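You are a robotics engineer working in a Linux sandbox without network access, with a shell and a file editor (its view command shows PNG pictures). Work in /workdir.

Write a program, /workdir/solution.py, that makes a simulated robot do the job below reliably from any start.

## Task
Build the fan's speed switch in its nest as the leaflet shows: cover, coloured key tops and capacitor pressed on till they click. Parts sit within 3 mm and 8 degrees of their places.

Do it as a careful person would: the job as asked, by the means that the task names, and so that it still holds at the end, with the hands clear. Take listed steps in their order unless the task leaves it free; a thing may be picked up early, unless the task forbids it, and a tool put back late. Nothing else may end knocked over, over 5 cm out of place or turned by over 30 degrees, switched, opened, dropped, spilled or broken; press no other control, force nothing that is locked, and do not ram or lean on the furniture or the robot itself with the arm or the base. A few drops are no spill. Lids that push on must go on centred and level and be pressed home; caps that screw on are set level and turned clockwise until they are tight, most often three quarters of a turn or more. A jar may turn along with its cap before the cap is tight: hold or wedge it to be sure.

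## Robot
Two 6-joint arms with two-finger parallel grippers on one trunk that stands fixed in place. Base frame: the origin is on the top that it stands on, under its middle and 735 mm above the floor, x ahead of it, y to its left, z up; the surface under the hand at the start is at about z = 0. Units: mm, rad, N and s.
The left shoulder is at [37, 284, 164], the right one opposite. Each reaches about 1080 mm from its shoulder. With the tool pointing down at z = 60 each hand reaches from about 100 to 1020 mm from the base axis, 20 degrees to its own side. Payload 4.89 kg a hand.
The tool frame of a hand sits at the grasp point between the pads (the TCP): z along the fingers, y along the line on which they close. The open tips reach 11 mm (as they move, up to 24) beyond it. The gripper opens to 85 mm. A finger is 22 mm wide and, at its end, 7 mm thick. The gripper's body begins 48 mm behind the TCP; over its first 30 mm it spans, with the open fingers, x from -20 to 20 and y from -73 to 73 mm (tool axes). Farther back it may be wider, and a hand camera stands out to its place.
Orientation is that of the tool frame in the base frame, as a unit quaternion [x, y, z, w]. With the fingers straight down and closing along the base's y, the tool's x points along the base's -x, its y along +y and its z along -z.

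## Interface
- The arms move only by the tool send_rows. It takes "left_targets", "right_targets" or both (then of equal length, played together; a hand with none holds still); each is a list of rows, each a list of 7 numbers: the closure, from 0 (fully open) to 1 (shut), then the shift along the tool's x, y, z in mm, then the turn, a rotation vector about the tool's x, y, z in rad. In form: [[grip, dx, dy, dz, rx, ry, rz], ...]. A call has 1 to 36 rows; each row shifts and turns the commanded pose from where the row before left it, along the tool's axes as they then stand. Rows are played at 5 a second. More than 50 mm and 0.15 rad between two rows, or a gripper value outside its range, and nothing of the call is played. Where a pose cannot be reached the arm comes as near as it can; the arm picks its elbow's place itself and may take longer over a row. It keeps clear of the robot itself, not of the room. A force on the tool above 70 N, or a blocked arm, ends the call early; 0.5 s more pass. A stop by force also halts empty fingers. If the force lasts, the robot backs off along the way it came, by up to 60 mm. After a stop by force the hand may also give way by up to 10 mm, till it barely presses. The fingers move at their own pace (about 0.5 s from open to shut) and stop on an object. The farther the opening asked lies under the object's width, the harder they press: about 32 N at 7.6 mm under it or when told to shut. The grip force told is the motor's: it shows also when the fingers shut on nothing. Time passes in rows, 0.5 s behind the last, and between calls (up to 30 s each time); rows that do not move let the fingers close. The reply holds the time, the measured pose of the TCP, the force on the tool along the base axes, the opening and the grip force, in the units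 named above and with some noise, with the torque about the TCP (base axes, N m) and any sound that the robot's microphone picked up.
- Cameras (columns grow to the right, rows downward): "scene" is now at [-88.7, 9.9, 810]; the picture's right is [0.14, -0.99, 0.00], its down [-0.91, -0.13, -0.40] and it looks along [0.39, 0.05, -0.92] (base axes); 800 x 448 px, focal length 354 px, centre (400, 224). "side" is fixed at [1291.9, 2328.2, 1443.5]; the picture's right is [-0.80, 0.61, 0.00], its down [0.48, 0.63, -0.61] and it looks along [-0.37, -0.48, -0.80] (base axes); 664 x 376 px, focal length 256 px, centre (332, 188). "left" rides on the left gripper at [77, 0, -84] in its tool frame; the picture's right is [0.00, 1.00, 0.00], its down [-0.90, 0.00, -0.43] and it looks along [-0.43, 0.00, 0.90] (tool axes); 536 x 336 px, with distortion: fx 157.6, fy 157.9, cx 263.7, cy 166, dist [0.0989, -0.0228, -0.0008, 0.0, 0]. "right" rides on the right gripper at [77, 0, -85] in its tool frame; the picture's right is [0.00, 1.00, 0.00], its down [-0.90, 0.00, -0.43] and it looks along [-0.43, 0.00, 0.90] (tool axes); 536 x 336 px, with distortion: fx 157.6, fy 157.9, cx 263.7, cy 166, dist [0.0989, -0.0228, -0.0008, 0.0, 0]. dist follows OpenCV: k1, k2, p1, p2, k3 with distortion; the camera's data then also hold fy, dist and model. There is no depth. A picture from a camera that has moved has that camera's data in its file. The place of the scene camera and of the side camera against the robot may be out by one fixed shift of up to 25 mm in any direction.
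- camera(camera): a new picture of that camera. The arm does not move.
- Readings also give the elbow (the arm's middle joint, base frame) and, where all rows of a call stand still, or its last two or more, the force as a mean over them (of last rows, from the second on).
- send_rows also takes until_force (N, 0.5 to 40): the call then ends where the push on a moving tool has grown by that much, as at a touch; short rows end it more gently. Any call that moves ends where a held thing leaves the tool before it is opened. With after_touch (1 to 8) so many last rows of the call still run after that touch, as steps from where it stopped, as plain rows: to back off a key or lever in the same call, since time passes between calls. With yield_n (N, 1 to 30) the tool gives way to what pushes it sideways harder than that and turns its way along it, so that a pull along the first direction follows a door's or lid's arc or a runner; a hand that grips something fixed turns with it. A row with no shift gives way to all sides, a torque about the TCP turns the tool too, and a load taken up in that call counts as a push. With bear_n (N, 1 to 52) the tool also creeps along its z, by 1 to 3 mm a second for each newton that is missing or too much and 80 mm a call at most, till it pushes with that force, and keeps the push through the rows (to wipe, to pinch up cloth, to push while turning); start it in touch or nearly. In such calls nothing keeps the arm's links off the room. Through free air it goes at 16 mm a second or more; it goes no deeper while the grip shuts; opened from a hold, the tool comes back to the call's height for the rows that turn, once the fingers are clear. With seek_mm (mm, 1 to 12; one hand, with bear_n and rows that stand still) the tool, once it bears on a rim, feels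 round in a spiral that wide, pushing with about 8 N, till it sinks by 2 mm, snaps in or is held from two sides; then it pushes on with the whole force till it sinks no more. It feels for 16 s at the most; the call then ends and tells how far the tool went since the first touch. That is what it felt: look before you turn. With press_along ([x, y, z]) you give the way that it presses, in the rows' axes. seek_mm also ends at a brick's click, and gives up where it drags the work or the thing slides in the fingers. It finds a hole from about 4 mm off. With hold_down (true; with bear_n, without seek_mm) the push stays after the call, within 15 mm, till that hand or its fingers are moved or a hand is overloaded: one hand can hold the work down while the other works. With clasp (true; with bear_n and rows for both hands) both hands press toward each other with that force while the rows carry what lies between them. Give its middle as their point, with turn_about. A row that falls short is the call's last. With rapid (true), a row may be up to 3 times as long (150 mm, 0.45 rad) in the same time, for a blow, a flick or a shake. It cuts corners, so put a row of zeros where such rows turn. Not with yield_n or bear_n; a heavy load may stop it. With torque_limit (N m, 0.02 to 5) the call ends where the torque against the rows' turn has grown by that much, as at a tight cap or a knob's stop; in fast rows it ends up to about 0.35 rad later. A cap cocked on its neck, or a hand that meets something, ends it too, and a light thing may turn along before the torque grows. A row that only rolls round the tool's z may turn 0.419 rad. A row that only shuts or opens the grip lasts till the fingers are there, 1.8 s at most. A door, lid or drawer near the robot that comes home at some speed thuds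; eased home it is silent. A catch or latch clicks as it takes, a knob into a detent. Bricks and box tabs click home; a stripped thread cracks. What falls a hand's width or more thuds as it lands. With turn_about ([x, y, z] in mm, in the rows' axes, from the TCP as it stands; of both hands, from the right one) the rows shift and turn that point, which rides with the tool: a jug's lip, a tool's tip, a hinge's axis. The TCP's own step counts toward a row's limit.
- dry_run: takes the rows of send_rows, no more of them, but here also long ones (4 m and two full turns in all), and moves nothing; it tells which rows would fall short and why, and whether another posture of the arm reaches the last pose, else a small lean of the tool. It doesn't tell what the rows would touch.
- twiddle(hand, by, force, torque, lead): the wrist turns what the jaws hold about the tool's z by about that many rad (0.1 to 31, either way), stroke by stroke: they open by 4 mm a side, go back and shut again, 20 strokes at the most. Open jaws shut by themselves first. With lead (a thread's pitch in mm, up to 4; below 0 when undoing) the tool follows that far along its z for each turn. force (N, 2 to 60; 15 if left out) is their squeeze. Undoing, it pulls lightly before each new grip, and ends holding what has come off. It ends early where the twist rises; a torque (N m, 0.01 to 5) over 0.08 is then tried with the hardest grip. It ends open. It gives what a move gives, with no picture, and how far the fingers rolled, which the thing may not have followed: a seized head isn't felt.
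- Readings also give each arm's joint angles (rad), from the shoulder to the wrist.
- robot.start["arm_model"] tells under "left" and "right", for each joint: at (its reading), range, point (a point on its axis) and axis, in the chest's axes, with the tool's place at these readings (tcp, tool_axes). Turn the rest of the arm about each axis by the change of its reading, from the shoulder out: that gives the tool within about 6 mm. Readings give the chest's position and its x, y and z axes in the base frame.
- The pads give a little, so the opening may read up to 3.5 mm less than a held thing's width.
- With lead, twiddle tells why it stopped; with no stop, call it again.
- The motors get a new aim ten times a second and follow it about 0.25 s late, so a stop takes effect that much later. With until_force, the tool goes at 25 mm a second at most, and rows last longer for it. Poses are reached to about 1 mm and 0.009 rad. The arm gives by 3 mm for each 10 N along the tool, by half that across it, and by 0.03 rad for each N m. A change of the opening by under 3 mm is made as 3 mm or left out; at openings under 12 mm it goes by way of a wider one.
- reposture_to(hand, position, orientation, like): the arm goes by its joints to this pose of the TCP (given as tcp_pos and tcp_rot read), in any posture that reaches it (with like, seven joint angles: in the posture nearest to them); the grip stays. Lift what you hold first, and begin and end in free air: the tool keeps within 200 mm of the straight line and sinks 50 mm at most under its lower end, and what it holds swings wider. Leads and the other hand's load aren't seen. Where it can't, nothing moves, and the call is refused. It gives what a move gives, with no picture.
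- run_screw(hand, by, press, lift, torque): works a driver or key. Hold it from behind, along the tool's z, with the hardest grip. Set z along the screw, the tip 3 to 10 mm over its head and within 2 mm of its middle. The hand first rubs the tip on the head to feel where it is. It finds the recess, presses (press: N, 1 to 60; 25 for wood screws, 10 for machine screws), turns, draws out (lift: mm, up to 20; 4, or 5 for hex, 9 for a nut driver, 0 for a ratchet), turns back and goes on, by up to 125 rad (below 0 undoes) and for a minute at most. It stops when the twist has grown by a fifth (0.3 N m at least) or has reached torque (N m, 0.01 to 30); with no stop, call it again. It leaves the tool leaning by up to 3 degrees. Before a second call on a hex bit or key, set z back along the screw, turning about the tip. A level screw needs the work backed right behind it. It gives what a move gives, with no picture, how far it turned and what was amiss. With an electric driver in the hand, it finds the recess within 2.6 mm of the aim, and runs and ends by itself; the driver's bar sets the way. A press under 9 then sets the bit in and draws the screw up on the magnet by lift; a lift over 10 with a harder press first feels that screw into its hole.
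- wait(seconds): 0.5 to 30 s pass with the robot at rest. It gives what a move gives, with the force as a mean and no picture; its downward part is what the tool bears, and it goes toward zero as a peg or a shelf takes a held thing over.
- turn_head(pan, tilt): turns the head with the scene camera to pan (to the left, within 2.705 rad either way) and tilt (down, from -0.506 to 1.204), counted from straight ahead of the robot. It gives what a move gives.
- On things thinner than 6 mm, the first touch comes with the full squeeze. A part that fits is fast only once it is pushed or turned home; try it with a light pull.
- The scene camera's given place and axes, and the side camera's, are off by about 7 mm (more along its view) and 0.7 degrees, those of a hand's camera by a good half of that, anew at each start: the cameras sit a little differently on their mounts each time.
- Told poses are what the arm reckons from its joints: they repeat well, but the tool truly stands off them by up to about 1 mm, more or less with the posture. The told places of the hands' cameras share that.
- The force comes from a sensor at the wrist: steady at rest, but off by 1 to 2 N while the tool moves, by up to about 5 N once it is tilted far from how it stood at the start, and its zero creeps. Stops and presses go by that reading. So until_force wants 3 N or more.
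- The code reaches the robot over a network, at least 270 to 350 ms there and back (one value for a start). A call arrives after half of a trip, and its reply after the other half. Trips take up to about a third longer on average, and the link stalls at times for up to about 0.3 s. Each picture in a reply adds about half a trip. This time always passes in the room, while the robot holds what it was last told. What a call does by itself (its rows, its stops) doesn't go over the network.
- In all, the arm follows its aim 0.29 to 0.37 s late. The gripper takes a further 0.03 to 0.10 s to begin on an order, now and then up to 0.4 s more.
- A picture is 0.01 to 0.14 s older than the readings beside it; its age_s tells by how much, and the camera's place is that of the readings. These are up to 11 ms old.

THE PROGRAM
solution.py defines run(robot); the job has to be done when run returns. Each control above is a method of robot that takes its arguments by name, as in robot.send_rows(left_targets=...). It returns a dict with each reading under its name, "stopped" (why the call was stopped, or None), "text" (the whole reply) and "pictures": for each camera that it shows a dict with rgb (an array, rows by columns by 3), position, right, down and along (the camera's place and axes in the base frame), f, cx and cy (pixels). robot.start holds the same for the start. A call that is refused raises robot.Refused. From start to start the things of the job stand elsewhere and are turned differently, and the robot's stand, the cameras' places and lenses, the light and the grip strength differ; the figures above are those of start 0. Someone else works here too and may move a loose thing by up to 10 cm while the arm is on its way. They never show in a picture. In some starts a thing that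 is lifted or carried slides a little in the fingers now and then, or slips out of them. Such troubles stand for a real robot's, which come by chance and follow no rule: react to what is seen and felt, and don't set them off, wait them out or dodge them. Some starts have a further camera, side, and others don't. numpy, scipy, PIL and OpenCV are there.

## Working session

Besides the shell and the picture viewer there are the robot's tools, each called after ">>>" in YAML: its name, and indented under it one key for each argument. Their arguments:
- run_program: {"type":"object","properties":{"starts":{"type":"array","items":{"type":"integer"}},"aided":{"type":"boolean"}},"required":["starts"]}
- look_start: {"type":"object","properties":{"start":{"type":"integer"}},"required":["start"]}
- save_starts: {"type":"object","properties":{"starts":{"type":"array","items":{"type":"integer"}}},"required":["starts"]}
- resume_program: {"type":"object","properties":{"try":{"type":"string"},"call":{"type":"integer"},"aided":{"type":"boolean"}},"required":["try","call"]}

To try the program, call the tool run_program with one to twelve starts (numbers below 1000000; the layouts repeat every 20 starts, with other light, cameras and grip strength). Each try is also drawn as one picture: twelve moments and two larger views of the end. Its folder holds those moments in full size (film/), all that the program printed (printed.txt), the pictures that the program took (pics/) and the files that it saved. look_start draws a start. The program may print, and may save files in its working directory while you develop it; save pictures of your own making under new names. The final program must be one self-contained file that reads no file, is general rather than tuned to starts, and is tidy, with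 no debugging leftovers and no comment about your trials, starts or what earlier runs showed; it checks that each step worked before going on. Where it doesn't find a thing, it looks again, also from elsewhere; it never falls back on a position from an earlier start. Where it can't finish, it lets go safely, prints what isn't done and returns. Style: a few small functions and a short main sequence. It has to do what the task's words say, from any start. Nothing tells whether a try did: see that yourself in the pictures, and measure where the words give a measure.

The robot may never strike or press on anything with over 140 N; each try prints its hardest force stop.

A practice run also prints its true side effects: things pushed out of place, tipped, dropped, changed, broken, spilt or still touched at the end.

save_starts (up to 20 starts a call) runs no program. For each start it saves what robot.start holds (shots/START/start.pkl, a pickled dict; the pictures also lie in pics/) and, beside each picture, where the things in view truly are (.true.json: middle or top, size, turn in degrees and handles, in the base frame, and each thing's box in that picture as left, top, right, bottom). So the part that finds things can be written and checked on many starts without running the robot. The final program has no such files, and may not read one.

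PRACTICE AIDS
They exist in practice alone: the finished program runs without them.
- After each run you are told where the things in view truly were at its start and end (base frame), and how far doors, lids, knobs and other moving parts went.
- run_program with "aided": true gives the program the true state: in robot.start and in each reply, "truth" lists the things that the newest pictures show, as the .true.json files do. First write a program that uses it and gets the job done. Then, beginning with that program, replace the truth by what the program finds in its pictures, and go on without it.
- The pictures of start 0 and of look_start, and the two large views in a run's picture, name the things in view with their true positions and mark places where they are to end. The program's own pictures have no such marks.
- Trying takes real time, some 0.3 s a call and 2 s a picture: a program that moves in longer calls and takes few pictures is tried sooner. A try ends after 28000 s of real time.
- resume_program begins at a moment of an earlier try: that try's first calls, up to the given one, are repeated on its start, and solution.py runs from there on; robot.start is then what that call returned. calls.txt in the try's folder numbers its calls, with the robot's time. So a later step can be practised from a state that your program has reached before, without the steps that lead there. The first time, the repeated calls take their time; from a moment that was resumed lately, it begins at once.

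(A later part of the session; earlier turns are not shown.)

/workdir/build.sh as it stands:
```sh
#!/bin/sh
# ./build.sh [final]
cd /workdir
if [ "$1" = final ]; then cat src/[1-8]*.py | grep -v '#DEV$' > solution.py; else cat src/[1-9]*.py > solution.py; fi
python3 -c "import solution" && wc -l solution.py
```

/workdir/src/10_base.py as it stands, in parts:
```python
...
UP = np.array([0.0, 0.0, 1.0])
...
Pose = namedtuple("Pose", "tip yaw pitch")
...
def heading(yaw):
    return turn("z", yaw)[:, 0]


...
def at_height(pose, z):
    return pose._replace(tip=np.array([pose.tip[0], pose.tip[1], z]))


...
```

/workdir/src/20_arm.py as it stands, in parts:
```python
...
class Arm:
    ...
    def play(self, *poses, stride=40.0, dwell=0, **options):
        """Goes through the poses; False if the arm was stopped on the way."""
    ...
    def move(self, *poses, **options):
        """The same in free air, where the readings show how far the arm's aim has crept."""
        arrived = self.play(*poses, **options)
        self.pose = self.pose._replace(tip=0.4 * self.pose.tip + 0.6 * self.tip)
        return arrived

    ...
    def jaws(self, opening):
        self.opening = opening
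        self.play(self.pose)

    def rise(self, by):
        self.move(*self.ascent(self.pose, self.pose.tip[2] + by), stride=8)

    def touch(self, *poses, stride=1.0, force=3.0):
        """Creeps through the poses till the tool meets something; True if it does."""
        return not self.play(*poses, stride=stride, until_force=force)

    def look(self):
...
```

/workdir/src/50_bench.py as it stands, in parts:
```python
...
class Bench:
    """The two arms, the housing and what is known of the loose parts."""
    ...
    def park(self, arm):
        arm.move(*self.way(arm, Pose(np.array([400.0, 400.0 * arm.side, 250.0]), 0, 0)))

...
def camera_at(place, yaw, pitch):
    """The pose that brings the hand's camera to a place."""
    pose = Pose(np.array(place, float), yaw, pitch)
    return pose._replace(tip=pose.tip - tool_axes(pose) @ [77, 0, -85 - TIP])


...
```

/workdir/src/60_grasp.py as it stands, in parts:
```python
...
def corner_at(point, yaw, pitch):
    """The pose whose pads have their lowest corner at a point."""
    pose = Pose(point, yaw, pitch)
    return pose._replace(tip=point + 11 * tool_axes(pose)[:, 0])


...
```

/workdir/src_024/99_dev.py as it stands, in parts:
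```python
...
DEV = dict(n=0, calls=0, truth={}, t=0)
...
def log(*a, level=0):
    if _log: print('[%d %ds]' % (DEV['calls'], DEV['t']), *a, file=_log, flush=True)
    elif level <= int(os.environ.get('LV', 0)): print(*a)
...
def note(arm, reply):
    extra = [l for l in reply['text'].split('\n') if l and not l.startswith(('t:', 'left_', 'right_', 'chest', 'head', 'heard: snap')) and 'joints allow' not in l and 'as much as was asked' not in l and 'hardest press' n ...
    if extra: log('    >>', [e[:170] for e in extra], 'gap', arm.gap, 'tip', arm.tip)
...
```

```bash
cd /workdir; for s in 108 101; do echo == $s; K=1 W=190 ./lg runs/025_start$s | grep -v "no reach\|survey\|END\| site " | head -60; done
```

```text
== 108
[39 47s]   agreeing 11 [0.2 0.1 0.1 0.3 0.5 0.1 0.2 0.2 0.4 0.1 0.2]
[75 96s]   agreeing 11 [0.4 0.1 0.  0.2 0.4 0.1 0.3 0.1 0.2 0.1 0.3]
[113 167s] contact strip ('x', 0) [375. 190.  18.] -0.2 l 1.11 ERR [ 0. -0. -1.] tilt 0
[117 179s]   gripped left [375. 190.  18.] yaw 90 pitch 0 gap 2.0 open 16 F [-1.  -0.9  0.9]
[120 183s]   SABOTAGE 16 [379.  158.2  68.3]
[132 198s] contact strip ('x', 0) [377.8 159.2  18. ] 1.4 l 0.82 ERR [-1.2  0.2 -7. ] tilt 7
[136 208s]   gripped left [377.5 170.5  18. ] yaw -89 pitch 30 gap 2.0 open 10 F [-0.4 -1.5 -0.8]
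[141 215s]   set aside True [254.9  10.4  17.9] yaw -65 pitch 30 at [-0.2 -0.4  0.1] gap 2.0
[150 223s] contact strip ('x', 0) [260.   -2.1  18. ] 25.1 l 0.98 ERR [-1.  -0.1 -1. ] tilt 0
[154 234s]   gripped left [260.   -2.1  18. ] yaw 115 pitch 0 gap 2.0 open 16 F [ 0.4 -0.9  0.4]
[156 237s]   in hand v41 off [0.9 0.5 0.9] yaw -90.0 tilt 0 gap 2.0
[158 246s]     down [0. 0.] left [ 0.  -0.2 -0.1] F [-1.2  0.1  1.7]
[158 246s]   seated [ 0.  -0.2 -0.1] click False
[167 258s] latch bar ('x', 0) [430.  189.8  18. ] -0.2 l 1.04 ERR [ 0.  -0.2 -1. ] tilt 0
[171 268s]   gripped left [430.  189.8  18. ] yaw 90 pitch 0 gap 2.0 open 16 F [-2.2 -0.5  0.2]
[174 272s]   SABOTAGE 15 [403.3 132.8  69.5]
[186 285s] latch bar ('x', 0) [403.4 131.7  18. ] 2.4 l 0.92 ERR [-0.6 -0.3 -1. ] tilt 0
[190 296s]   gripped left [403.4 131.7  18. ] yaw 92 pitch 0 gap 2.0 open 7 F [ 0.  -0.2  0.5]
[192 298s]   in hand v48 off [0.5 0.9 1.1] yaw -90.0 tilt 0 gap 2.0
[194 302s]     down [0. 0.] left [-0.2  0.1 28.2] F [-0.3 -0.2  0.9]
[196 305s]     probe [373.6   0.1  51. ] F [-0.9  0.3  3. ] T [ 8. -9.  3.]
   ...(3) [200 311s]     probe [373.2  -0.7  49.5] F [0.2 0.1 0.6] T [0. 3. 2.]
[201 317s]     down [ 0.  -0.9] left [ 0.3 -1.2  0.3] F [-0.7  0.1  1.2]
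[201 317s]   seated [ 0.3 -1.2  0.3] click False
[210 330s] cover ('x', 0) [ 486.8 -300.9   25. ] 96.7 l 0.97 ERR [-0.2  0.1 -0. ] tilt 0
[215 342s]   gripped right [ 486.8 -300.9   24.2] yaw 7 pitch 0 gap 50.0 open 64 F [0.  0.  3.1]
[222 355s]     >> ['stops so far: 2'] gap 0.0 tip [ 436.3 -299.5  121.1]
[222 355s]   SABOTAGE cover [ 436.3 -299.5  121.1]
[224 357s]     >> ['stops so far: 2'] gap 0.0 tip [ 491.4 -233.9   65.5]
[227 360s]     >> ['stops so far: 2'] gap 0.0 tip [ 480.4 -333.    66.3]
[230 367s]     >> ['stops so far: 2'] gap 0.0 tip [ 487.9 -212.3   65.2]
[233 369s]     >> ['stops so far: 2'] gap 0.0 tip [ 482.3 -310.6   66. ]
[234 369s] cover ('x', 0) [ 436.3 -279.7   25. ] 96.5 l 0.97 ERR [ 0.3  0.3 -0. ] tilt 0
[237 376s]     >> ['stops so far: 2'] gap 64.4 tip [ 436.1 -279.7   60.5]
[238 379s]     >> ['stops so far: 2'] gap 64.4 tip [ 436.3 -279.9   23.8]
[239 381s]     >> ['stops so far: 2'] gap 50.0 tip [ 436.2 -279.9   23.8]
[239 381s]   gripped right [ 436.3 -279.7   24.2] yaw 7 pitch 0 gap 50.0 open 64 F [-0.2  0.2  0.6]
[240 385s]     >> ['stops so far: 2'] gap 50.0 tip [359.    0.9  67.8]
[241 385s]   in hand v55 off [-0.  -0.7  0. ] yaw -90.0 tilt 0 gap 50.0
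[242 387s]     >> ['stops so far: 2'] gap 50.0 tip [359.8   0.2  60.1]
[243 388s]     >> ['stops so far: 2'] gap 50.0 tip [359.8   0.3  57.7]
[243 388s]     down [0. 0.] left [-0.  -0.1 23.9] F [ 0.  -0.8  1.5]
[244 390s]     >> ['stops so far: 2'] gap 50.0 tip [359.7   0.3  60.6]
[245 391s]     >> ['stops so far: 2'] gap 50.0 tip [359.8   0.6  57.3]
[245 391s]     probe [359.8   0.6  57.3] F [-0.6  0.4  2.4] T [16. -5.  2.]
[246 393s]     >> ['stops so far: 2'] gap 50.0 tip [360.5  -0.4  60. ]
[247 394s]     >> ['stops so far: 2'] gap 50.0 tip [361.    0.9  57.5]
[247 394s]     probe [361.    0.9  57.5] F [-0.2  0.1  3.7] T [-2.  6.  2.]
[248 396s]     >> ['stops so far: 2'] gap 50.0 tip [358.9   1.2  60.4]
[249 397s]     >> ['stops so far: 2'] gap 50.0 tip [359.5  -0.2  56.4]
[249 397s]     probe [359.5  -0.2  56.4] F [-0.4  0.   0.2] T [ 2. -6. -1.]
[250 403s]     >> ['stops so far: 2'] gap 50.0 tip [359.3  -0.1  35.4]
[250 403s]     down [-0.9  0. ] left [-0.5 -0.5  1.6] F [-0.5  0.5  1.6]
[251 404s]     >> ['stops so far: 2'] gap 50.0 tip [359.3  -0.1  35.2]
[251 404s]     press [359.3  -0.1  35.2] [-0.3  0.8  3.2] False
[252 405s]     >> ['stops so far: 2'] gap 50.0 tip [359.4   0.   35.1]
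[252 405s]     press [359.4   0.   35.1] [-1.1 -0.1  8.4] False
[253 406s]     >> ['stops so far: 2'] gap 50.0 tip [359.6   0.2  35. ]
[253 406s]     press [359.6   0.2  35. ] [-1.6 -0.6 11.2] False
[254 407s]     >> ['stops so far: 2'] gap 50.0 tip [359.8   0.3  35. ]
== 101
[39 49s]   agreeing 11 [0.3 0.2 0.3 0.1 0.4 0.2 0.2 0.1 0.1 0.2 0.2]
[75 99s]   agreeing 11 [0.2 0.3 0.2 0.1 0.6 0.2 0.2 0.4 0.7 0.2 0.3]
[113 173s] contact strip ('x', 0) [375.1 240.1  17.9] -0.0 l 1.12 ERR [ 0.1  0.1 -1.1] tilt 0
[117 185s]   gripped left [375.1 240.1  17.9] yaw 90 pitch 0 gap 2.1 open 16 F [-0.5  0.1  0.3]
[120 190s]   SABOTAGE 16 [377.  163.   69.3]
[132 204s] contact strip ('x', 0) [378.9 160.2  17.9] 166.6 l 0.92 ERR [-0.1  0.2 -4.1] tilt 4
[136 215s]   gripped left [378.9 160.2  17.9] yaw -103 pitch 0 gap 2.1 open 16 F [-0.2  0.   0.3]
[138 217s]   in hand v39 off [0.4 0.2 5. ] yaw -90.0 tilt 4 gap 2.1
[140 227s]     down [0. 0.] left [ 0.1 -0.2 -0.2] F [ 0.5 -0.1  0.8]
[140 227s]   seated [ 0.1 -0.2 -0.2] click False
[149 237s] latch bar ('x', 0) [430.1 240.1  17.9] -0.0 l 0.99 ERR [ 0.1  0.1 -1.1] tilt 0
[153 247s]   gripped left [430.1 240.1  17.9] yaw 90 pitch 0 gap 2.1 open 16 F [-1.   0.3  0.5]
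[156 252s]   SABOTAGE 15 [432.  192.1  70. ]
[168 265s] latch bar ('y', 90) [417.4 191.3  11.9] 1.2 l 0.84 ERR [ 1.4  0.3 -5.1] tilt 122
[173 277s]   gripped left [416.6 227.3  11.8] yaw 91 pitch 0 gap 2.1 open 28 F [-0.6  0.2  1.3]
[173 277s]   not taken [-0.1  0.4 -0.4] 2.1
[182 289s] latch bar ('x', 0) [417.5 190.1  17.9] 1.1 l 0.92 ERR [ 0.5  0.1 -1.1] tilt 180
[186 305s]   gripped left [417.5 190.1  12.4] yaw 121 pitch 0 gap 20.3 open 68 F [13.6  9.4  4. ]
[190 313s]   DROPPED at [254.6  48.3  26.6]
[202 329s] latch bar ('x', 0) [196.8  44.3   5.9] 0.3 l 0.91 ERR [-251.2 -168.7   -7.1] tilt 90
[207 343s]   gripped left [207.9  -3.1  21.9] yaw 28 pitch 60 gap 0.0 open 18 F [0.1 2.1 1.3]
[207 343s]   not taken [ 0.1 -0.6 -0.4] 0.0
[216 354s] latch bar ('x', 0) [196.9  45.    5.9] 0.4 l 0.91 ERR [-251.1 -168.    -7.1] tilt 90
[221 367s]   gripped left [206.8  -3.8  21.9] yaw 24 pitch 60 gap 0.0 open 18 F [-0.4  1.7  1.8]
[221 367s]   not taken [ 0.2 -0.1 -0.1] 0.0
[230 377s] latch bar ('x', 0) [197.   44.9   5.9] 0.4 l 0.91 ERR [-251.  -168.1   -7.1] tilt 90
[235 391s]   gripped left [207.1  -3.2  21.9] yaw 26 pitch 60 gap 0.0 open 18 F [-0.1  2.2  1.7]
[235 391s]   not taken [ 0.6 -0.4 -0.4] 0.0
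[244 402s] latch bar ('x', 0) [197.   44.8   5.9] 0.4 l 0.91 ERR [-251.  -168.2   -7.1] tilt 90
[249 415s]   gripped left [206.7  -3.4  21.9] yaw 22 pitch 60 gap 0.0 open 18 F [-0.5  1.7  1.4]
[249 415s]   not taken [ 0.1 -0.3  0.1] 0.0
[258 427s] latch bar ('x', 0) [196.8  45.3   5.9] 0.4 l 0.90 ERR [-251.2 -167.7   -7.1] tilt 90
[263 439s]   gripped left [207.3  -3.6  21.9] yaw 29 pitch 60 gap 0.0 open 18 F [0.1 2.1 1.3]
[263 439s]   not taken [ 0.1 -0.2 -0.4] 0.0
[272 450s] latch bar ('x', 0) [196.9  45.1   5.9] 0.3 l 0.91 ERR [-251.1 -167.9   -7.1] tilt 90
[277 463s]   gripped left [206.5  -3.3  21.9] yaw 19 pitch 60 gap 0.0 open 18 F [0.  1.6 1.4]
[277 463s]   not taken [-0.7 -0.5 -0.2] 0.0
[286 474s] latch bar ('x', 0) [197.   45.1   5.9] 0.3 l 0.91 ERR [-251.  -167.9   -7.1] tilt 90
[291 487s]   gripped left [207.1  -3.5  21.9] yaw 27 pitch 60 gap 0.0 open 18 F [-0.3  2.   0.8]
[291 487s]   not taken [ 0.4 -0.3 -0.3] 0.0
```

```bash
cd /workdir; sed -i "s/and 'hardest press' not in l/and 'hardest press' not in l and 'stops so far' not in l/" src/99_dev.py; for s in 127 105; do echo == $s; K=0 W=170 ./lg runs/025_start$s | grep -v "no reach\|survey\|END\| site \|agreeing\|>> ..stops so far\|in hand\| down " | head -70; done
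```

```text
== 127
[113 175s] contact strip ('x', 0) [374.2 140.   18.8] 0.2 l 1.10 ERR [-0.8 -0.  -0.2] tilt 0
[117 187s]   gripped left [374.2 140.   18.8] yaw 90 pitch 0 gap 2.1 open 16 F [ 0.4 -0.3  0.1]
[120 191s]   SABOTAGE 16 [371.8  61.6  68.5]
[163 278s] contact strip ('x', 0) [373.2  66.1  18.4] 4.6 l 0.85 ERR [ 1.2  4.1 -7.6] tilt 1
[167 286s]   gripped right [373.2  66.1  18.4] yaw 95 pitch 0 gap 2.1 open 16 F [0.1 0.3 0.7]
   ...(3) [177 303s]     probe [344.7 -50.1  45.1] F [ 0.  -0.1  1. ] T [-4.  0.  2.]
   ...(6) [190 321s]     probe [346.6 -50.5  44.2] F [-0.5 -0.4  0.5] T [ 5. -6.  1.]
   ...(6) [203 340s]     probe [348.1 -50.8  43.6] F [-0.4 -0.6  0.5] T [ 2. -4.  4.]
   ...(4) [212 353s]     probe [347.9 -49.7  43.3] F [ 0.3 -0.2  1.4] T [-3.  5.  2.]
   ...(6) [225 372s]     probe [350.7 -49.   42.6] F [ 0.  -0.7  1.3] T [-4. -3.  1.]
   ...(3) [232 382s]     probe [349.  -49.6  42.3] F [-0.3 -0.1  1.4] T [-5.  1.  2.]
[236 388s]   set aside True [ 305.4 -230.    18.9] yaw 38 pitch 0 at [-0.2 -0.2 -1.6] gap 2.1
[245 396s] contact strip ('x', 0) [ 300.6 -234.    18.4] 127.7 l 0.97 ERR [-1.4 -1.  -0.6] tilt 0
[250 406s]   gripped right [ 300.6 -234.    18.4] yaw 38 pitch 0 gap 2.1 open 16 F [-0.2 -0.1  0.1]
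   ...(2) [258 419s]     probe [345.5 -51.1  50.2] F [-0.5  0.5 -0.4] T [ -6. -12.   3.]
[259 425s]   seated [ 0.5 -1.  -0.1] click False
[268 438s] latch bar ('x', 0) [429.2 140.1  18.8] 0.2 l 1.01 ERR [-0.8  0.1 -0.2] tilt 0
[272 449s]   gripped left [429.2 140.1  18.8] yaw 90 pitch 0 gap 2.1 open 16 F [ 1.6 -0.3  0.4]
[275 454s]   SABOTAGE 15 [394.5  99.2  68.8]
[287 470s] latch bar ('x', 0) [394.2 101.5  18.8] 10.5 l 0.90 ERR [ 0.2  0.5 -0.2] tilt 0
[291 482s]   gripped left [397.4  97.7  13.3] yaw 130 pitch 0 gap 25.6 open 68 F [0.3 0.1 1.1]
[295 492s]   set aside True [258.1 -44.4  18.5] yaw -67 pitch 0 at [-0.7 -0.3  1.2] gap 2.1
[304 502s] latch bar ('x', 0) [259.3 -48.7  18.8] 23.4 l 0.88 ERR [ 0.3  0.3 -0.2] tilt 0
[309 510s]   gripped left [259.3 -48.7  18.8] yaw -67 pitch 0 gap 2.1 open 16 F [-0.6 -0.2  0.8]
[313 522s]   seated [-0.4  0.2 -0. ] click False
[322 534s] cover ('x', 0) [ 463.8 -370.3   24.7] 127.9 l 0.97 ERR [-0.2 -0.3 -0.3] tilt 0
[326 549s]   gripped right [ 463.8 -370.3   23.9] yaw -142 pitch 0 gap 50.0 open 64 F [-0.5 -0.2  0.8]
[333 563s]   SABOTAGE cover [ 352.  -290.7  146.2]
[377 639s] cover ('x', 0) [ 292.4 -215.2   24.7] 127.8 l 0.97 ERR [-0.6 -1.2 -0.3] tilt 0
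[382 652s]   gripped right [ 292.4 -215.2   23.9] yaw 38 pitch 0 gap 50.0 open 64 F [-0.1  0.1  0.2]
   ...(1) [388 664s]     probe [359.9 -50.6  57.1] F [-1.1 -1.3  3.4] T [23. -2.  4.]
   ...(1) [390 667s]     probe [360.7 -50.7  57.8] F [-1.1 -0.8  3.4] T [ 2. -1.  1.]
   ...(1) [392 669s]     probe [359.  -50.7  57.2] F [-0.5 -0.5  1.4] T [-8. -7. -3.]
   ...(1) [395 674s]     probe [358.9 -50.6  55.7] F [-0.5 -0.1 -0.1] T [ -2. -10.  -1.]
   ...(1) [397 680s]     press [359.6 -50.1  35.3] [-0.2  0.   3. ] False
   ...(1) [398 682s]     press [359.6 -49.9  35. ] [-0.5 -0.9  8.4] False
   ...(1) [399 683s]     press [359.7 -49.9  35. ] [-2.   0.8 11.1] False
   ...(1) [400 684s]     press [359.7 -49.9  35.2] [-2.2 -2.4 14. ] False
   ...(1) [401 685s]     press [359.8 -49.8  35.1] [-1.2 -0.4 18.3] False
   ...(1) [402 686s]     press [359.8 -49.7  34.9] [-1.1 -0.5 20.6] False
   ...(1) [403 687s]     press [359.7 -50.4  33.9] [-5.  -4.8 24.6] True
[404 688s]   seated [-0.4  0.5  0.1] click True
== 105
[113 175s] contact strip ('x', 0) [324.3 190.   18.6] 0.2 l 1.09 ERR [-0.7  0.  -0.4] tilt 0
[117 189s]   gripped left [324.3 190.   18.6] yaw 90 pitch 0 gap 2.1 open 16 F [ 1.9 -0.4  0.8]
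[120 194s]   SABOTAGE 16 [336.8 166.6  68.9]
[132 209s] contact strip ('x', 0) [335.9 162.9  18.6] 174.8 l 0.97 ERR [-0.1 -0.1 -0.4] tilt 0
[136 219s]   gripped left [336.9 174.5  22.1] yaw -95 pitch 30 gap 2.1 open 16 F [-1.9  1.7  0.6]
[140 226s]   set aside True [206.3  10.6  21.7] yaw -70 pitch 30 at [0.2 0.  0.1] gap 2.1
[149 236s] contact strip ('x', 0) [209.6   0.6  18.6] 19.9 l 0.98 ERR [-0.4  0.6 -0.4] tilt 0
[154 243s]   gripped left [209.6   0.6  18.6] yaw -70 pitch 0 gap 2.1 open 16 F [-0.4  0.2  0.4]
[158 256s]   seated [ 0.1 -0.2  0.1] click False
[167 266s] latch bar ('x', 0) [379.3 190.2  18.6] 0.2 l 1.02 ERR [-0.7  0.2 -0.4] tilt 0
[171 277s]   gripped left [379.3 190.2  18.6] yaw 90 pitch 0 gap 2.1 open 16 F [ 2.6 -0.3  0.7]
[174 282s]   SABOTAGE 15 [345.7 159.4  69. ]
[186 296s] latch bar ('x', 0) [345.8 161.5  18.6] 6.0 l 0.92 ERR [-0.2  0.5 -0.4] tilt 0
[190 305s]   gripped left [344.6 172.8  18.6] yaw -84 pitch 30 gap 2.1 open 10 F [-1.5  1.5  0.3]
[195 312s]   set aside True [206.   10.   18.6] yaw -70 pitch 30 at [ 0.3 -0.4 -0.2] gap 2.1
[204 322s] latch bar ('x', 0) [209.7  -0.3  18.6] 19.8 l 0.90 ERR [-0.3  0.7 -0.4] tilt 0
[209 330s]   gripped left [209.7  -0.3  18.6] yaw -70 pitch 0 gap 2.1 open 16 F [0.2 0.2 0.6]
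   ...(1) [215 342s]     probe [324.6  -0.5  35.5] F [-0.1 -0.5  0.4] T [ 9. -7. -3.]
[216 346s]   seated [ 0.1 -0.2  1.1] click False
[225 358s] cover ('x', 0) [ 371.3 -273.8   24.9] 33.9 l 0.98 ERR [-0.7  0.2 -0.1] tilt 0
[229 372s]   gripped right [ 371.3 -273.8   24.1] yaw 124 pitch 0 gap 49.9 open 64 F [ 0.4 -0.5 -0.8]
[236 385s]   SABOTAGE cover [ 268.  -252.   196.3]
[280 459s] cover ('x', 0) [ 331.6 -199.3   24.9] 35.7 l 0.98 ERR [-0.4 -0.3 -0.1] tilt 0
[283 471s]   not taken [ 0.9 -3.2 -1.1] 64.0
[292 482s] cover ('x', 0) [ 332.  -199.2   24.9] 35.7 l 0.98 ERR [ 0.  -0.2 -0.1] tilt 0
[296 494s]   gripped right [ 332.  -199.2   24.1] yaw -54 pitch 0 gap 49.9 open 64 F [ 0.  -0.2 -1.1]
   ...(1) [302 503s]     probe [310.2  -2.5  55.5] F [-0.8  1.2 -3.4] T [ 21. -13.   0.]
   ...(1) [305 508s]     probe [309.4  -1.7  53.8] F [ 0.3  0.7 -6.4] T [ 31. -19.   2.]
   ...(1) [307 514s]     press [310.2  -2.1  36. ] [ 0.2  0.4 -3.5] False
   ...(1) [308 515s]     press [310.2  -2.1  35.7] [-0.8 -1.1  2. ] False
   ...(1) [309 517s]     press [310.2  -2.2  35.4] [-1.3  0.   3.7] False
   ...(1) [310 518s]     press [310.3  -2.2  34.9] [-1.8  0.   5.6] False
   ...(1) [311 519s]     press [310.   -2.2  33.6] [-2.   0.1  6. ] True
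[312 520s]   seated [ 0.4 -0.6  0.6] click True
```

```bash
cd /workdir; for s in 103 113; do echo == $s; K=0 W=170 ./lg runs/025_start$s | grep -v "no reach\|survey\|END\| site \|agreeing\|>> ..stops so far\|in hand\| down " | head -32; done
```

```text
== 103
[113 174s] contact strip ('x', 0) [324.2 190.2  18.5] -0.1 l 1.11 ERR [-0.8  0.2 -0.5] tilt 0
[117 187s]   gripped left [324.2 190.2  18.5] yaw 90 pitch 0 gap 2.0 open 16 F [ 1.3 -0.1  0.2]
[120 191s]   SABOTAGE 16 [288.8 123.6  69.7]
[132 207s] contact strip ('x', 0) [288.3 122.9  18.5] 0.3 l 0.98 ERR [-1.7 -0.1 -0.5] tilt 0
[136 219s]   gripped left [288.3 122.9  18.5] yaw 90 pitch 0 gap 2.0 open 16 F [ 1.1 -0.1  0. ]
[140 231s]   seated [-0.3  0.2  0. ] click False
[149 244s] latch bar ('x', 0) [379.2 190.1  18.5] -0.1 l 1.01 ERR [-0.8  0.1 -0.5] tilt 0
[153 254s]   gripped left [379.2 190.1  18.5] yaw 90 pitch 0 gap 2.0 open 16 F [2.  0.  0.1]
[156 259s]   SABOTAGE 15 [373.8 133.6  69. ]
== 113
[113 181s] contact strip ('x', 0) [375.4 240.   18.5] -0.1 l 1.11 ERR [ 0.4 -0.  -0.5] tilt 0
[117 193s]   gripped left [375.4 240.   18.5] yaw 90 pitch 0 gap 2.0 open 16 F [0.3 0.3 0.6]
[120 197s]   SABOTAGE 16 [393.4 202.6  68.6]
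[132 215s] contact strip ('x', 0) [393.3 204.   18.5] 13.5 l 0.98 ERR [ 0.3 -1.  -0.5] tilt 0
[136 232s]   gripped left [390.5 207.   17.3] yaw 133 pitch 15 gap 0.0 open 59 F [-0.4  0.6  0.6]
[136 232s]   not taken [ 0.7 -0.2  0.1] 0.0
[145 246s] contact strip ('y', 90) [391.6 204.5  12.5] 13.6 l 0.91 ERR [ 0.6 -0.5 -0.5] tilt 90
[150 261s]   gripped left [400.  169.5  12.4] yaw 104 pitch 0 gap 0.0 open 22 F [-1.3  0.3  5. ]
[150 261s]   not taken [ 0.5 -0.   0.6] 0.0
[159 274s] contact strip ('y', 90) [400.4 206.6  12.5] 13.0 l 0.91 ERR [ 0.4 -0.4 -0.5] tilt 90
[164 289s]   gripped left [408.5 171.5  12.4] yaw 103 pitch 0 gap 0.0 open 19 F [-1.1  0.5  5.1]
[164 289s]   not taken [-0.4 -0.5  0.8] 0.0
[173 302s] contact strip ('y', 90) [404.6 208.6  12.5] 13.6 l 0.91 ERR [ 0.6  0.6 -0.5] tilt 90
[178 316s]   gripped left [405.3 205.9  20.8] yaw 104 pitch 45 gap 14.0 open 19 F [-0.2  0.5  2.2]
[181 319s]     >> ['stopped in row 4 (left hand): the held thing left the tool; the commanded pose is now the measured one'] gap 0.0 tip [397.4 197.4  78.7]
[182 320s]   DROPPED at [397.3 197.4  78.4]
[194 336s] contact strip ('y', 90) [408.4 212.   12.5] 9.6 l 0.91 ERR [ 0.4  1.  -0.5] tilt 90
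[199 351s]   gripped left [412.2 222.3  13. ] yaw -110 pitch 0 gap 9.6 open 79 F [12.8 -2.4  8.4]
[203 358s]   set aside True [259.4  63.8  13.5] yaw -62 pitch 0 at [-0.1 -0.4 -0.5] gap 2.0
[250 447s] contact strip ('y', 90) [397.5 213.   12.5] 8.2 l 0.91 ERR [ 0.5 -0.  -0.5] tilt 90
[255 458s]   gripped left [396.1 222.4  18.5] yaw -82 pitch 30 gap 14.0 open 22 F [ 1.2 -0.1 -0.2]
[260 463s]     >> ['stopped in row 11 (left hand): the held thing left the tool; the commanded pose is now the measured one'] gap 0.0 tip [448.2 -23.   29.7]
[261 464s]   DROPPED at [448.2 -22.9  29.7]
[273 475s] contact strip ('y', 90) [456.1 -26.4  12.5] 60.3 l 0.91 ERR [ 1.1 -0.4 -0.5] tilt 90
[278 488s]   gripped left [487.4 -44.2  12.4] yaw -210 pitch 0 gap 0.0 open 28 F [-0.6  0.1  5.1]
[278 488s]   not taken [0.1 0.1 0.9] 0.0
[287 501s] contact strip ('y', 90) [457.2 -23.8  12.5] 61.6 l 0.91 ERR [ 0.2  0.2 -0.5] tilt 90
[292 514s]   gripped left [425.5  -6.8  12.4] yaw -208 pitch 0 gap 0.0 open 28 F [-0.6  0.7  5.1]
[292 514s]   not taken [ 0.4 -0.3  0.9] 0.0
[301 527s] contact strip ('y', 90) [459.2 -20.8  12.5] 59.5 l 0.91 ERR [ 0.2  0.2 -0.5] tilt 90
[306 541s]   gripped left [490.2 -39.1  12.4] yaw -210 pitch 0 gap 0.0 open 28 F [-0.7  0.8  5.1]
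[306 541s]   not taken [-0.6 -1.5  1. ] 0.0
```

```bash
cd /workdir
mv src/98_test.py tmp/98_sabotage.py; cat > src/98_test.py <<'E'


def run(robot):
    bench = Bench(robot)
    arm = bench.arms[0]
    arm.move(at_height(arm.pose, 310)); bench.park(arm)
    def see(name='contact'):
        arm.look()
        return [t for t in DEV['truth'] if name in t['name']][0]
    arm.opening = 0
    arm.move(camera_at([340, 120, 300], 0, 8))
    c = np.array(see()['centre'])
    spot = c + [-115, -190, 0]
    arm.opening = 16
    arm.move(Pose(c + 60 * UP, 90, 0)); arm.move(Pose(c, 90, 0), stride=10); arm.jaws(0)
    arm.move(Pose(c + 70 * UP, 90, 0), Pose(spot + 70 * UP, 90, 0), Pose(spot + 5 * UP, 90, 0)); arm.touch(Pose(spot - 2 * UP, 90, 0)); arm.jaws(14)
    arm.move(Pose(spot + 4.5 * UP, 90, 0), Pose(spot + [14, 0, 4.5], 90, 0), stride=3)
    arm.rise(40)
    for pitch, push, shut, along in ((0, 0, 12.5, 0), (0, 12, 0, 0), (0, 12, 11, 30), (0, -0.8, 11, 0), (8, 0, 0, 0), (8, 0, 11, 30), (30, 0, 0, 0), (30, 0, 0, 30), (45, 0, 11, 0), (0, 25, 0, 30)):
        arm.move(camera_at(spot + [20, 0, 200], 90, 0))
        t = see(); c = np.array(t['centre']); yaw = t['yaw'] % 180
        log('strip', c, t['yaw'], t['tilt'])
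        if t['tilt'] != 90: break
        at = np.array([*c[:2], 13.5]) + along * heading(yaw)
        pose = corner_at(at, yaw, pitch) if pitch else Pose(at, yaw, 0)
        arm.opening = 22
        arm.move(at_height(pose, pose.tip[2] + 50), at_height(pose, pose.tip[2] + 4))
        f0 = arm.force[2]
        arm.touch(at_height(pose, pose.tip[2] - 6))
        z0, f1 = arm.tip[2], arm.force[2] - f0
        if push: arm.play(at_height(arm.pose, arm.pose.tip[2] - (push / 2.8 if push > 0 else push)))
        f2 = arm.force[2] - f0
        arm.jaws(shut)
        g, z1, f3 = arm.gap, arm.tip[2], arm.force[2] - f0
        low = arm.pose._replace(tip=arm.tip)
        arm.move(at_height(low, z1 + 15), stride=3)
        g2 = arm.gap
        arm.move(at_height(low, z1 + 40), at_height(low, z1 + 15), dwell=5)
        t = see()
        log('TRIAL', pitch, push, shut, along, 'touch z %.1f F %.1f %.1f | gap %.1f z %.1f F %.1f | lifted gap %.1f %.1f' % (z0 - (pose.tip[2] - 13.5), f1, f2, g, z1 - (pose.tip[2] - 13.5), f3, g2, arm.gap), t['centre'], t['tilt'], t['foot_top_z'])
        arm.touch(at_height(low, z0), stride=2); arm.jaws(24); arm.rise(40)
E
./build.sh
```

```text
1211 solution.py
```

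>>> run_program:
  starts: [108,113]
  aided: true

```text
start 108: the program ran to its end; ended at 218 s after 126 calls; force stops 1, the hardest at 70 N; side effects: none; picture: runs/026_start108/film.png
truly, at the start (base frame, mm): latch bar middle [430.0, 190.0, 19.0], turned -90.0 degrees; contact strip middle [375.0, 190.0, 19.0], turned -90.0 degrees; key plunger middle [308.0, -184.0, 29.0], turned -90.0 degrees; red key top middle [411.0, -165.0, 19.0], turned -23.0 degrees; white key top middle [487.0, -11.0, 19.0], turned 137.0 degrees; yellow key top middle [361.0, -244.0, 19.0], turned -135.0 degrees; green key top middle [502.0, -242.0, 19.0], turned 140.0 degrees; switch cover middle [487.0, -301.0, 25.0], turned 7.0 degrees; run capacitor middle [515.0, 272.0, 20.0], turned 12.0 degrees; speed switch leaflet middle [632.0, 0.0, 133.0], turned -90.0 degrees; switch housing middle [360.0, -20.0, 29.0], turned -90.0 degrees; speed switch board middle [360.0, 0.0, 11.0], turned -90.0 degrees
truly, at the end (base frame, mm): latch bar middle [430.0, 190.0, 19.0], turned -90.0 degrees; contact strip middle [246.0, -2.0, 13.0], turned -85.0 degrees; key plunger middle [308.0, -184.0, 29.0], turned -90.0 degrees; red key top middle [411.0, -165.0, 19.0], turned -23.0 degrees; white key top middle [487.0, -11.0, 19.0], turned 137.0 degrees; yellow key top middle [361.0, -244.0, 19.0], turned -135.0 degrees; green key top middle [502.0, -242.0, 19.0], turned 140.0 degrees; switch cover middle [487.0, -301.0, 25.0], turned 7.0 degrees; run capacitor middle [515.0, 272.0, 20.0], turned 12.0 degrees; speed switch board middle [360.0, 0.0, 11.0], turned -90.0 degrees; switch housing middle [360.0, -20.0, 29.0], turned -90.0 degrees; speed switch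 leaflet middle [632.0, 0.0, 133.0], turned -90.0 degrees
real 486 s

start 113: the program ran to its end; ended at 237 s after 126 calls; force stops 0; side effects: none; picture: runs/026_start113/film.png
truly, at the start (base frame, mm): latch bar middle [430.0, 240.0, 19.0], turned -90.0 degrees; contact strip middle [375.0, 240.0, 19.0], turned -90.0 degrees; key plunger middle [232.0, -116.0, 29.0], turned 30.0 degrees; key plunger middle [299.0, -300.0, 29.0], turned -38.0 degrees; key plunger middle [252.0, -192.0, 29.0], turned -45.0 degrees; key plunger middle [222.0, -313.0, 29.0], turned 9.0 degrees; red key top middle [464.0, 39.0, 19.0], turned 173.0 degrees; white key top middle [458.0, 116.0, 19.0], turned 103.0 degrees; yellow key top middle [509.0, -196.0, 19.0], turned 67.0 degrees; green key top middle [474.0, -265.0, 19.0], turned 57.0 degrees; switch cover middle [410.0, -260.0, 25.0], turned -93.0 degrees; run capacitor middle [448.0, 361.0, 20.0], turned 180.0 degrees; speed switch leaflet middle [632.0, 50.0, 133.0], turned -90.0 degrees
truly, at the end (base frame, mm): latch bar middle [430.0, 240.0, 19.0], turned -90.0 degrees; contact strip middle [268.0, 49.0, 13.0], turned -90.0 degrees; key plunger middle [232.0, -116.0, 29.0], turned 30.0 degrees; key plunger middle [299.0, -300.0, 29.0], turned -38.0 degrees; key plunger middle [252.0, -192.0, 29.0], turned -45.0 degrees; key plunger middle [222.0, -313.0, 29.0], turned 9.0 degrees; red key top middle [464.0, 39.0, 19.0], turned 173.0 degrees; white key top middle [458.0, 116.0, 19.0], turned 103.0 degrees; yellow key top middle [509.0, -196.0, 19.0], turned 67.0 degrees; green key top middle [474.0, -265.0, 19.0], turned 57.0 degrees; switch cover middle [410.0, -260.0, 25.0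], turned -93.0 degrees; run capacitor middle [448.0, 361.0, 20.0], turned -179.0 degrees; speed switch board middle [360.0, 50.0, 11.0], turned -90.0 degrees; switch housing middle [360.0, 30.0, 29.0], turned -90.0 degrees; speed switch leaflet middle [632.0, 50.0, 133.0], turned -90.0 degrees
real 511 s
```

```bash
cd /workdir; grep -h "strip\|TRIAL\|>>" runs/026_*/log.txt | cut -c1-200
```

```text
[14 26s] strip [268.  -1.  13.] -90.0 90
[20 36s] TRIAL 0 0 12.5 0 touch z 11.4 F 0.7 0.7 | gap 13.2 z 12.7 F 4.0 | lifted gap 12.8 12.8 [268.0, -1.0, 13.0] 90 [12.0, 14.0]
[25 45s] strip [268.  -1.  13.] -90.0 90
[32 56s] TRIAL 0 12 0 0 touch z 11.3 F 1.0 11.4 | gap 0.0 z 11.6 F 10.8 | lifted gap 0.0 0.0 [260.0, -1.0, 13.0] 90 [12.0, 14.0]
[37 64s] strip [260.  -1.  13.] -90.0 90
[42 74s]     >> ['stopped in row 5 (left hand): the held thing left the tool; the commanded pose is now the measured one'] gap 11.6 tip [261.   28.9  19.3]
[44 76s] TRIAL 0 12 11 30 touch z 11.3 F 0.1 10.3 | gap 6.8 z 13.1 F 14.1 | lifted gap 11.6 11.6 [260.0, -1.0, 13.0] 90 [12.0, 14.0]
[49 84s] strip [260.  -1.  13.] -90.0 90
[56 96s] TRIAL 0 -0.8 11 0 touch z 11.2 F 1.4 0.2 | gap 11.6 z 13.0 F 2.9 | lifted gap 11.6 11.6 [260.0, -1.0, 13.0] 90 [12.0, 14.0]
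[61 104s] strip [260.  -1.  13.] -90.0 90
[67 115s] TRIAL 8 0 0 0 touch z 11.3 F 0.0 0.0 | gap 13.6 z 11.8 F 0.5 | lifted gap 13.6 13.6 [261.0, -2.0, 28.0] 89 [27.0, 29.0]
[72 123s] strip [261.  -2.  13.] -90.0 90
[78 133s] TRIAL 8 0 11 30 touch z 11.1 F 1.4 1.4 | gap 14.0 z 11.5 F 0.8 | lifted gap 14.0 13.6 [262.0, -2.0, 28.0] 90 [26.0, 29.0]
[83 141s] strip [262.  -2.  13.] -91.0 90
[89 152s] TRIAL 30 0 0 0 touch z 11.4 F 0.5 0.5 | gap 14.0 z 11.8 F 1.2 | lifted gap 14.0 14.0 [263.0, -2.0, 28.0] 90 [27.0, 29.0]
[94 161s] strip [263.  -2.  13.] -91.0 90
[100 172s] TRIAL 30 0 0 30 touch z 11.5 F 0.6 0.6 | gap 14.0 z 11.7 F 0.5 | lifted gap 14.0 14.0 [263.0, -2.0, 28.0] 90 [27.0, 30.0]
[105 180s] strip [264.  -2.  13.] -91.0 90
[111 191s] TRIAL 45 0 11 0 touch z 11.5 F 0.5 0.5 | gap 14.0 z 11.6 F 0.2 | lifted gap 14.0 14.0 [265.0, -2.0, 28.0] 90 [27.0, 29.0]
[116 200s] strip [265.  -2.  13.] -91.0 90
[120 207s]     >> ['stopped in row 1 (left hand): the force on the tool passed its limit at 70 N (the readings are from after the stop); the commanded pose is now the measured one'] gap 0.0 tip [266.9
[123 211s] TRIAL 0 25 0 30 touch z 11.2 F 0.2 24.9 | gap 0.0 z 11.2 F 1.1 | lifted gap 0.0 0.0 [255.0, -2.0, 13.0] 90 [12.0, 14.0]
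[14 26s] strip [267.  50.  13.] -90.0 90
[20 38s] TRIAL 0 0 12.5 0 touch z 11.8 F 0.7 0.7 | gap 13.2 z 12.7 F 2.8 | lifted gap 12.8 12.8 [267.0, 50.0, 13.0] 90 [12.0, 14.0]
[25 47s] strip [267.  50.  13.] -90.0 90
[30 61s]     >> ['stopped in row 5 (left hand): the held thing left the tool; the commanded pose is now the measured one'] gap 0.0 tip [267.5  50.1  20.1]
[32 63s] TRIAL 0 12 0 0 touch z 11.8 F 0.3 11.0 | gap 2.4 z 13.2 F 15.4 | lifted gap 0.0 0.0 [266.0, 50.0, 13.0] 90 [12.0, 14.0]
[37 72s] strip [266.  50.  13.] -90.0 90
[42 82s]     >> ['stopped in row 5 (left hand): the held thing left the tool; the commanded pose is now the measured one'] gap 10.8 tip [266.7  79.8  18.9]
[44 84s] TRIAL 0 12 11 30 touch z 11.6 F 0.5 11.5 | gap 7.6 z 13.3 F 16.7 | lifted gap 10.8 10.8 [266.0, 49.0, 13.0] 90 [12.0, 14.0]
[49 93s] strip [266.  49.  13.] -90.0 90
[56 106s] TRIAL 0 -0.8 11 0 touch z 11.8 F 0.2 -0.2 | gap 10.8 z 13.6 F 2.6 | lifted gap 10.8 10.8 [266.0, 49.0, 13.0] 90 [12.0, 14.0]
[61 114s] strip [266.  49.  13.] -90.0 90
[67 126s] TRIAL 8 0 0 0 touch z 11.8 F 0.4 0.4 | gap 14.0 z 12.0 F 0.6 | lifted gap 14.0 14.0 [266.0, 50.0, 28.0] 90 [27.0, 29.0]
[72 135s] strip [266.  49.  13.] -90.0 90
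[78 146s] TRIAL 8 0 11 30 touch z 11.7 F 0.4 0.4 | gap 14.0 z 12.0 F 0.0 | lifted gap 14.0 14.0 [266.0, 49.0, 28.0] 90 [27.0, 30.0]
[83 154s] strip [267.  49.  13.] -90.0 90
[89 165s] TRIAL 30 0 0 0 touch z 11.8 F -0.4 -0.4 | gap 14.0 z 12.0 F -0.3 | lifted gap 14.0 14.0 [267.0, 49.0, 28.0] 90 [27.0, 29.0]
[94 174s] strip [267.  50.  13.] -90.0 90
[100 186s] TRIAL 30 0 0 30 touch z 11.5 F 1.4 1.4 | gap 14.0 z 11.7 F 0.9 | lifted gap 14.0 14.0 [268.0, 49.0, 28.0] 90 [27.0, 29.0]
[105 195s] strip [267.  50.  13.] -90.0 90
[111 207s] TRIAL 45 0 11 0 touch z 16.0 F -0.1 -0.1 | gap 11.2 z 16.0 F -0.1 | lifted gap 11.2 11.2 [267.0, 50.0, 13.0] 90 [12.0, 14.0]
[116 216s] strip [267.  50.  13.] -90.0 90
[121 227s]     >> ['stopped in row 7 (left hand): the held thing left the tool; the commanded pose is now the measured one'] gap 0.0 tip [269.3  79.3  19.3]
[123 229s] TRIAL 0 25 0 30 touch z 11.7 F 0.2 25.5 | gap 6.8 z 13.3 F 28.4 | lifted gap 0.0 0.0 [268.0, 49.0, 13.0] 90 [12.0, 14.0]
```

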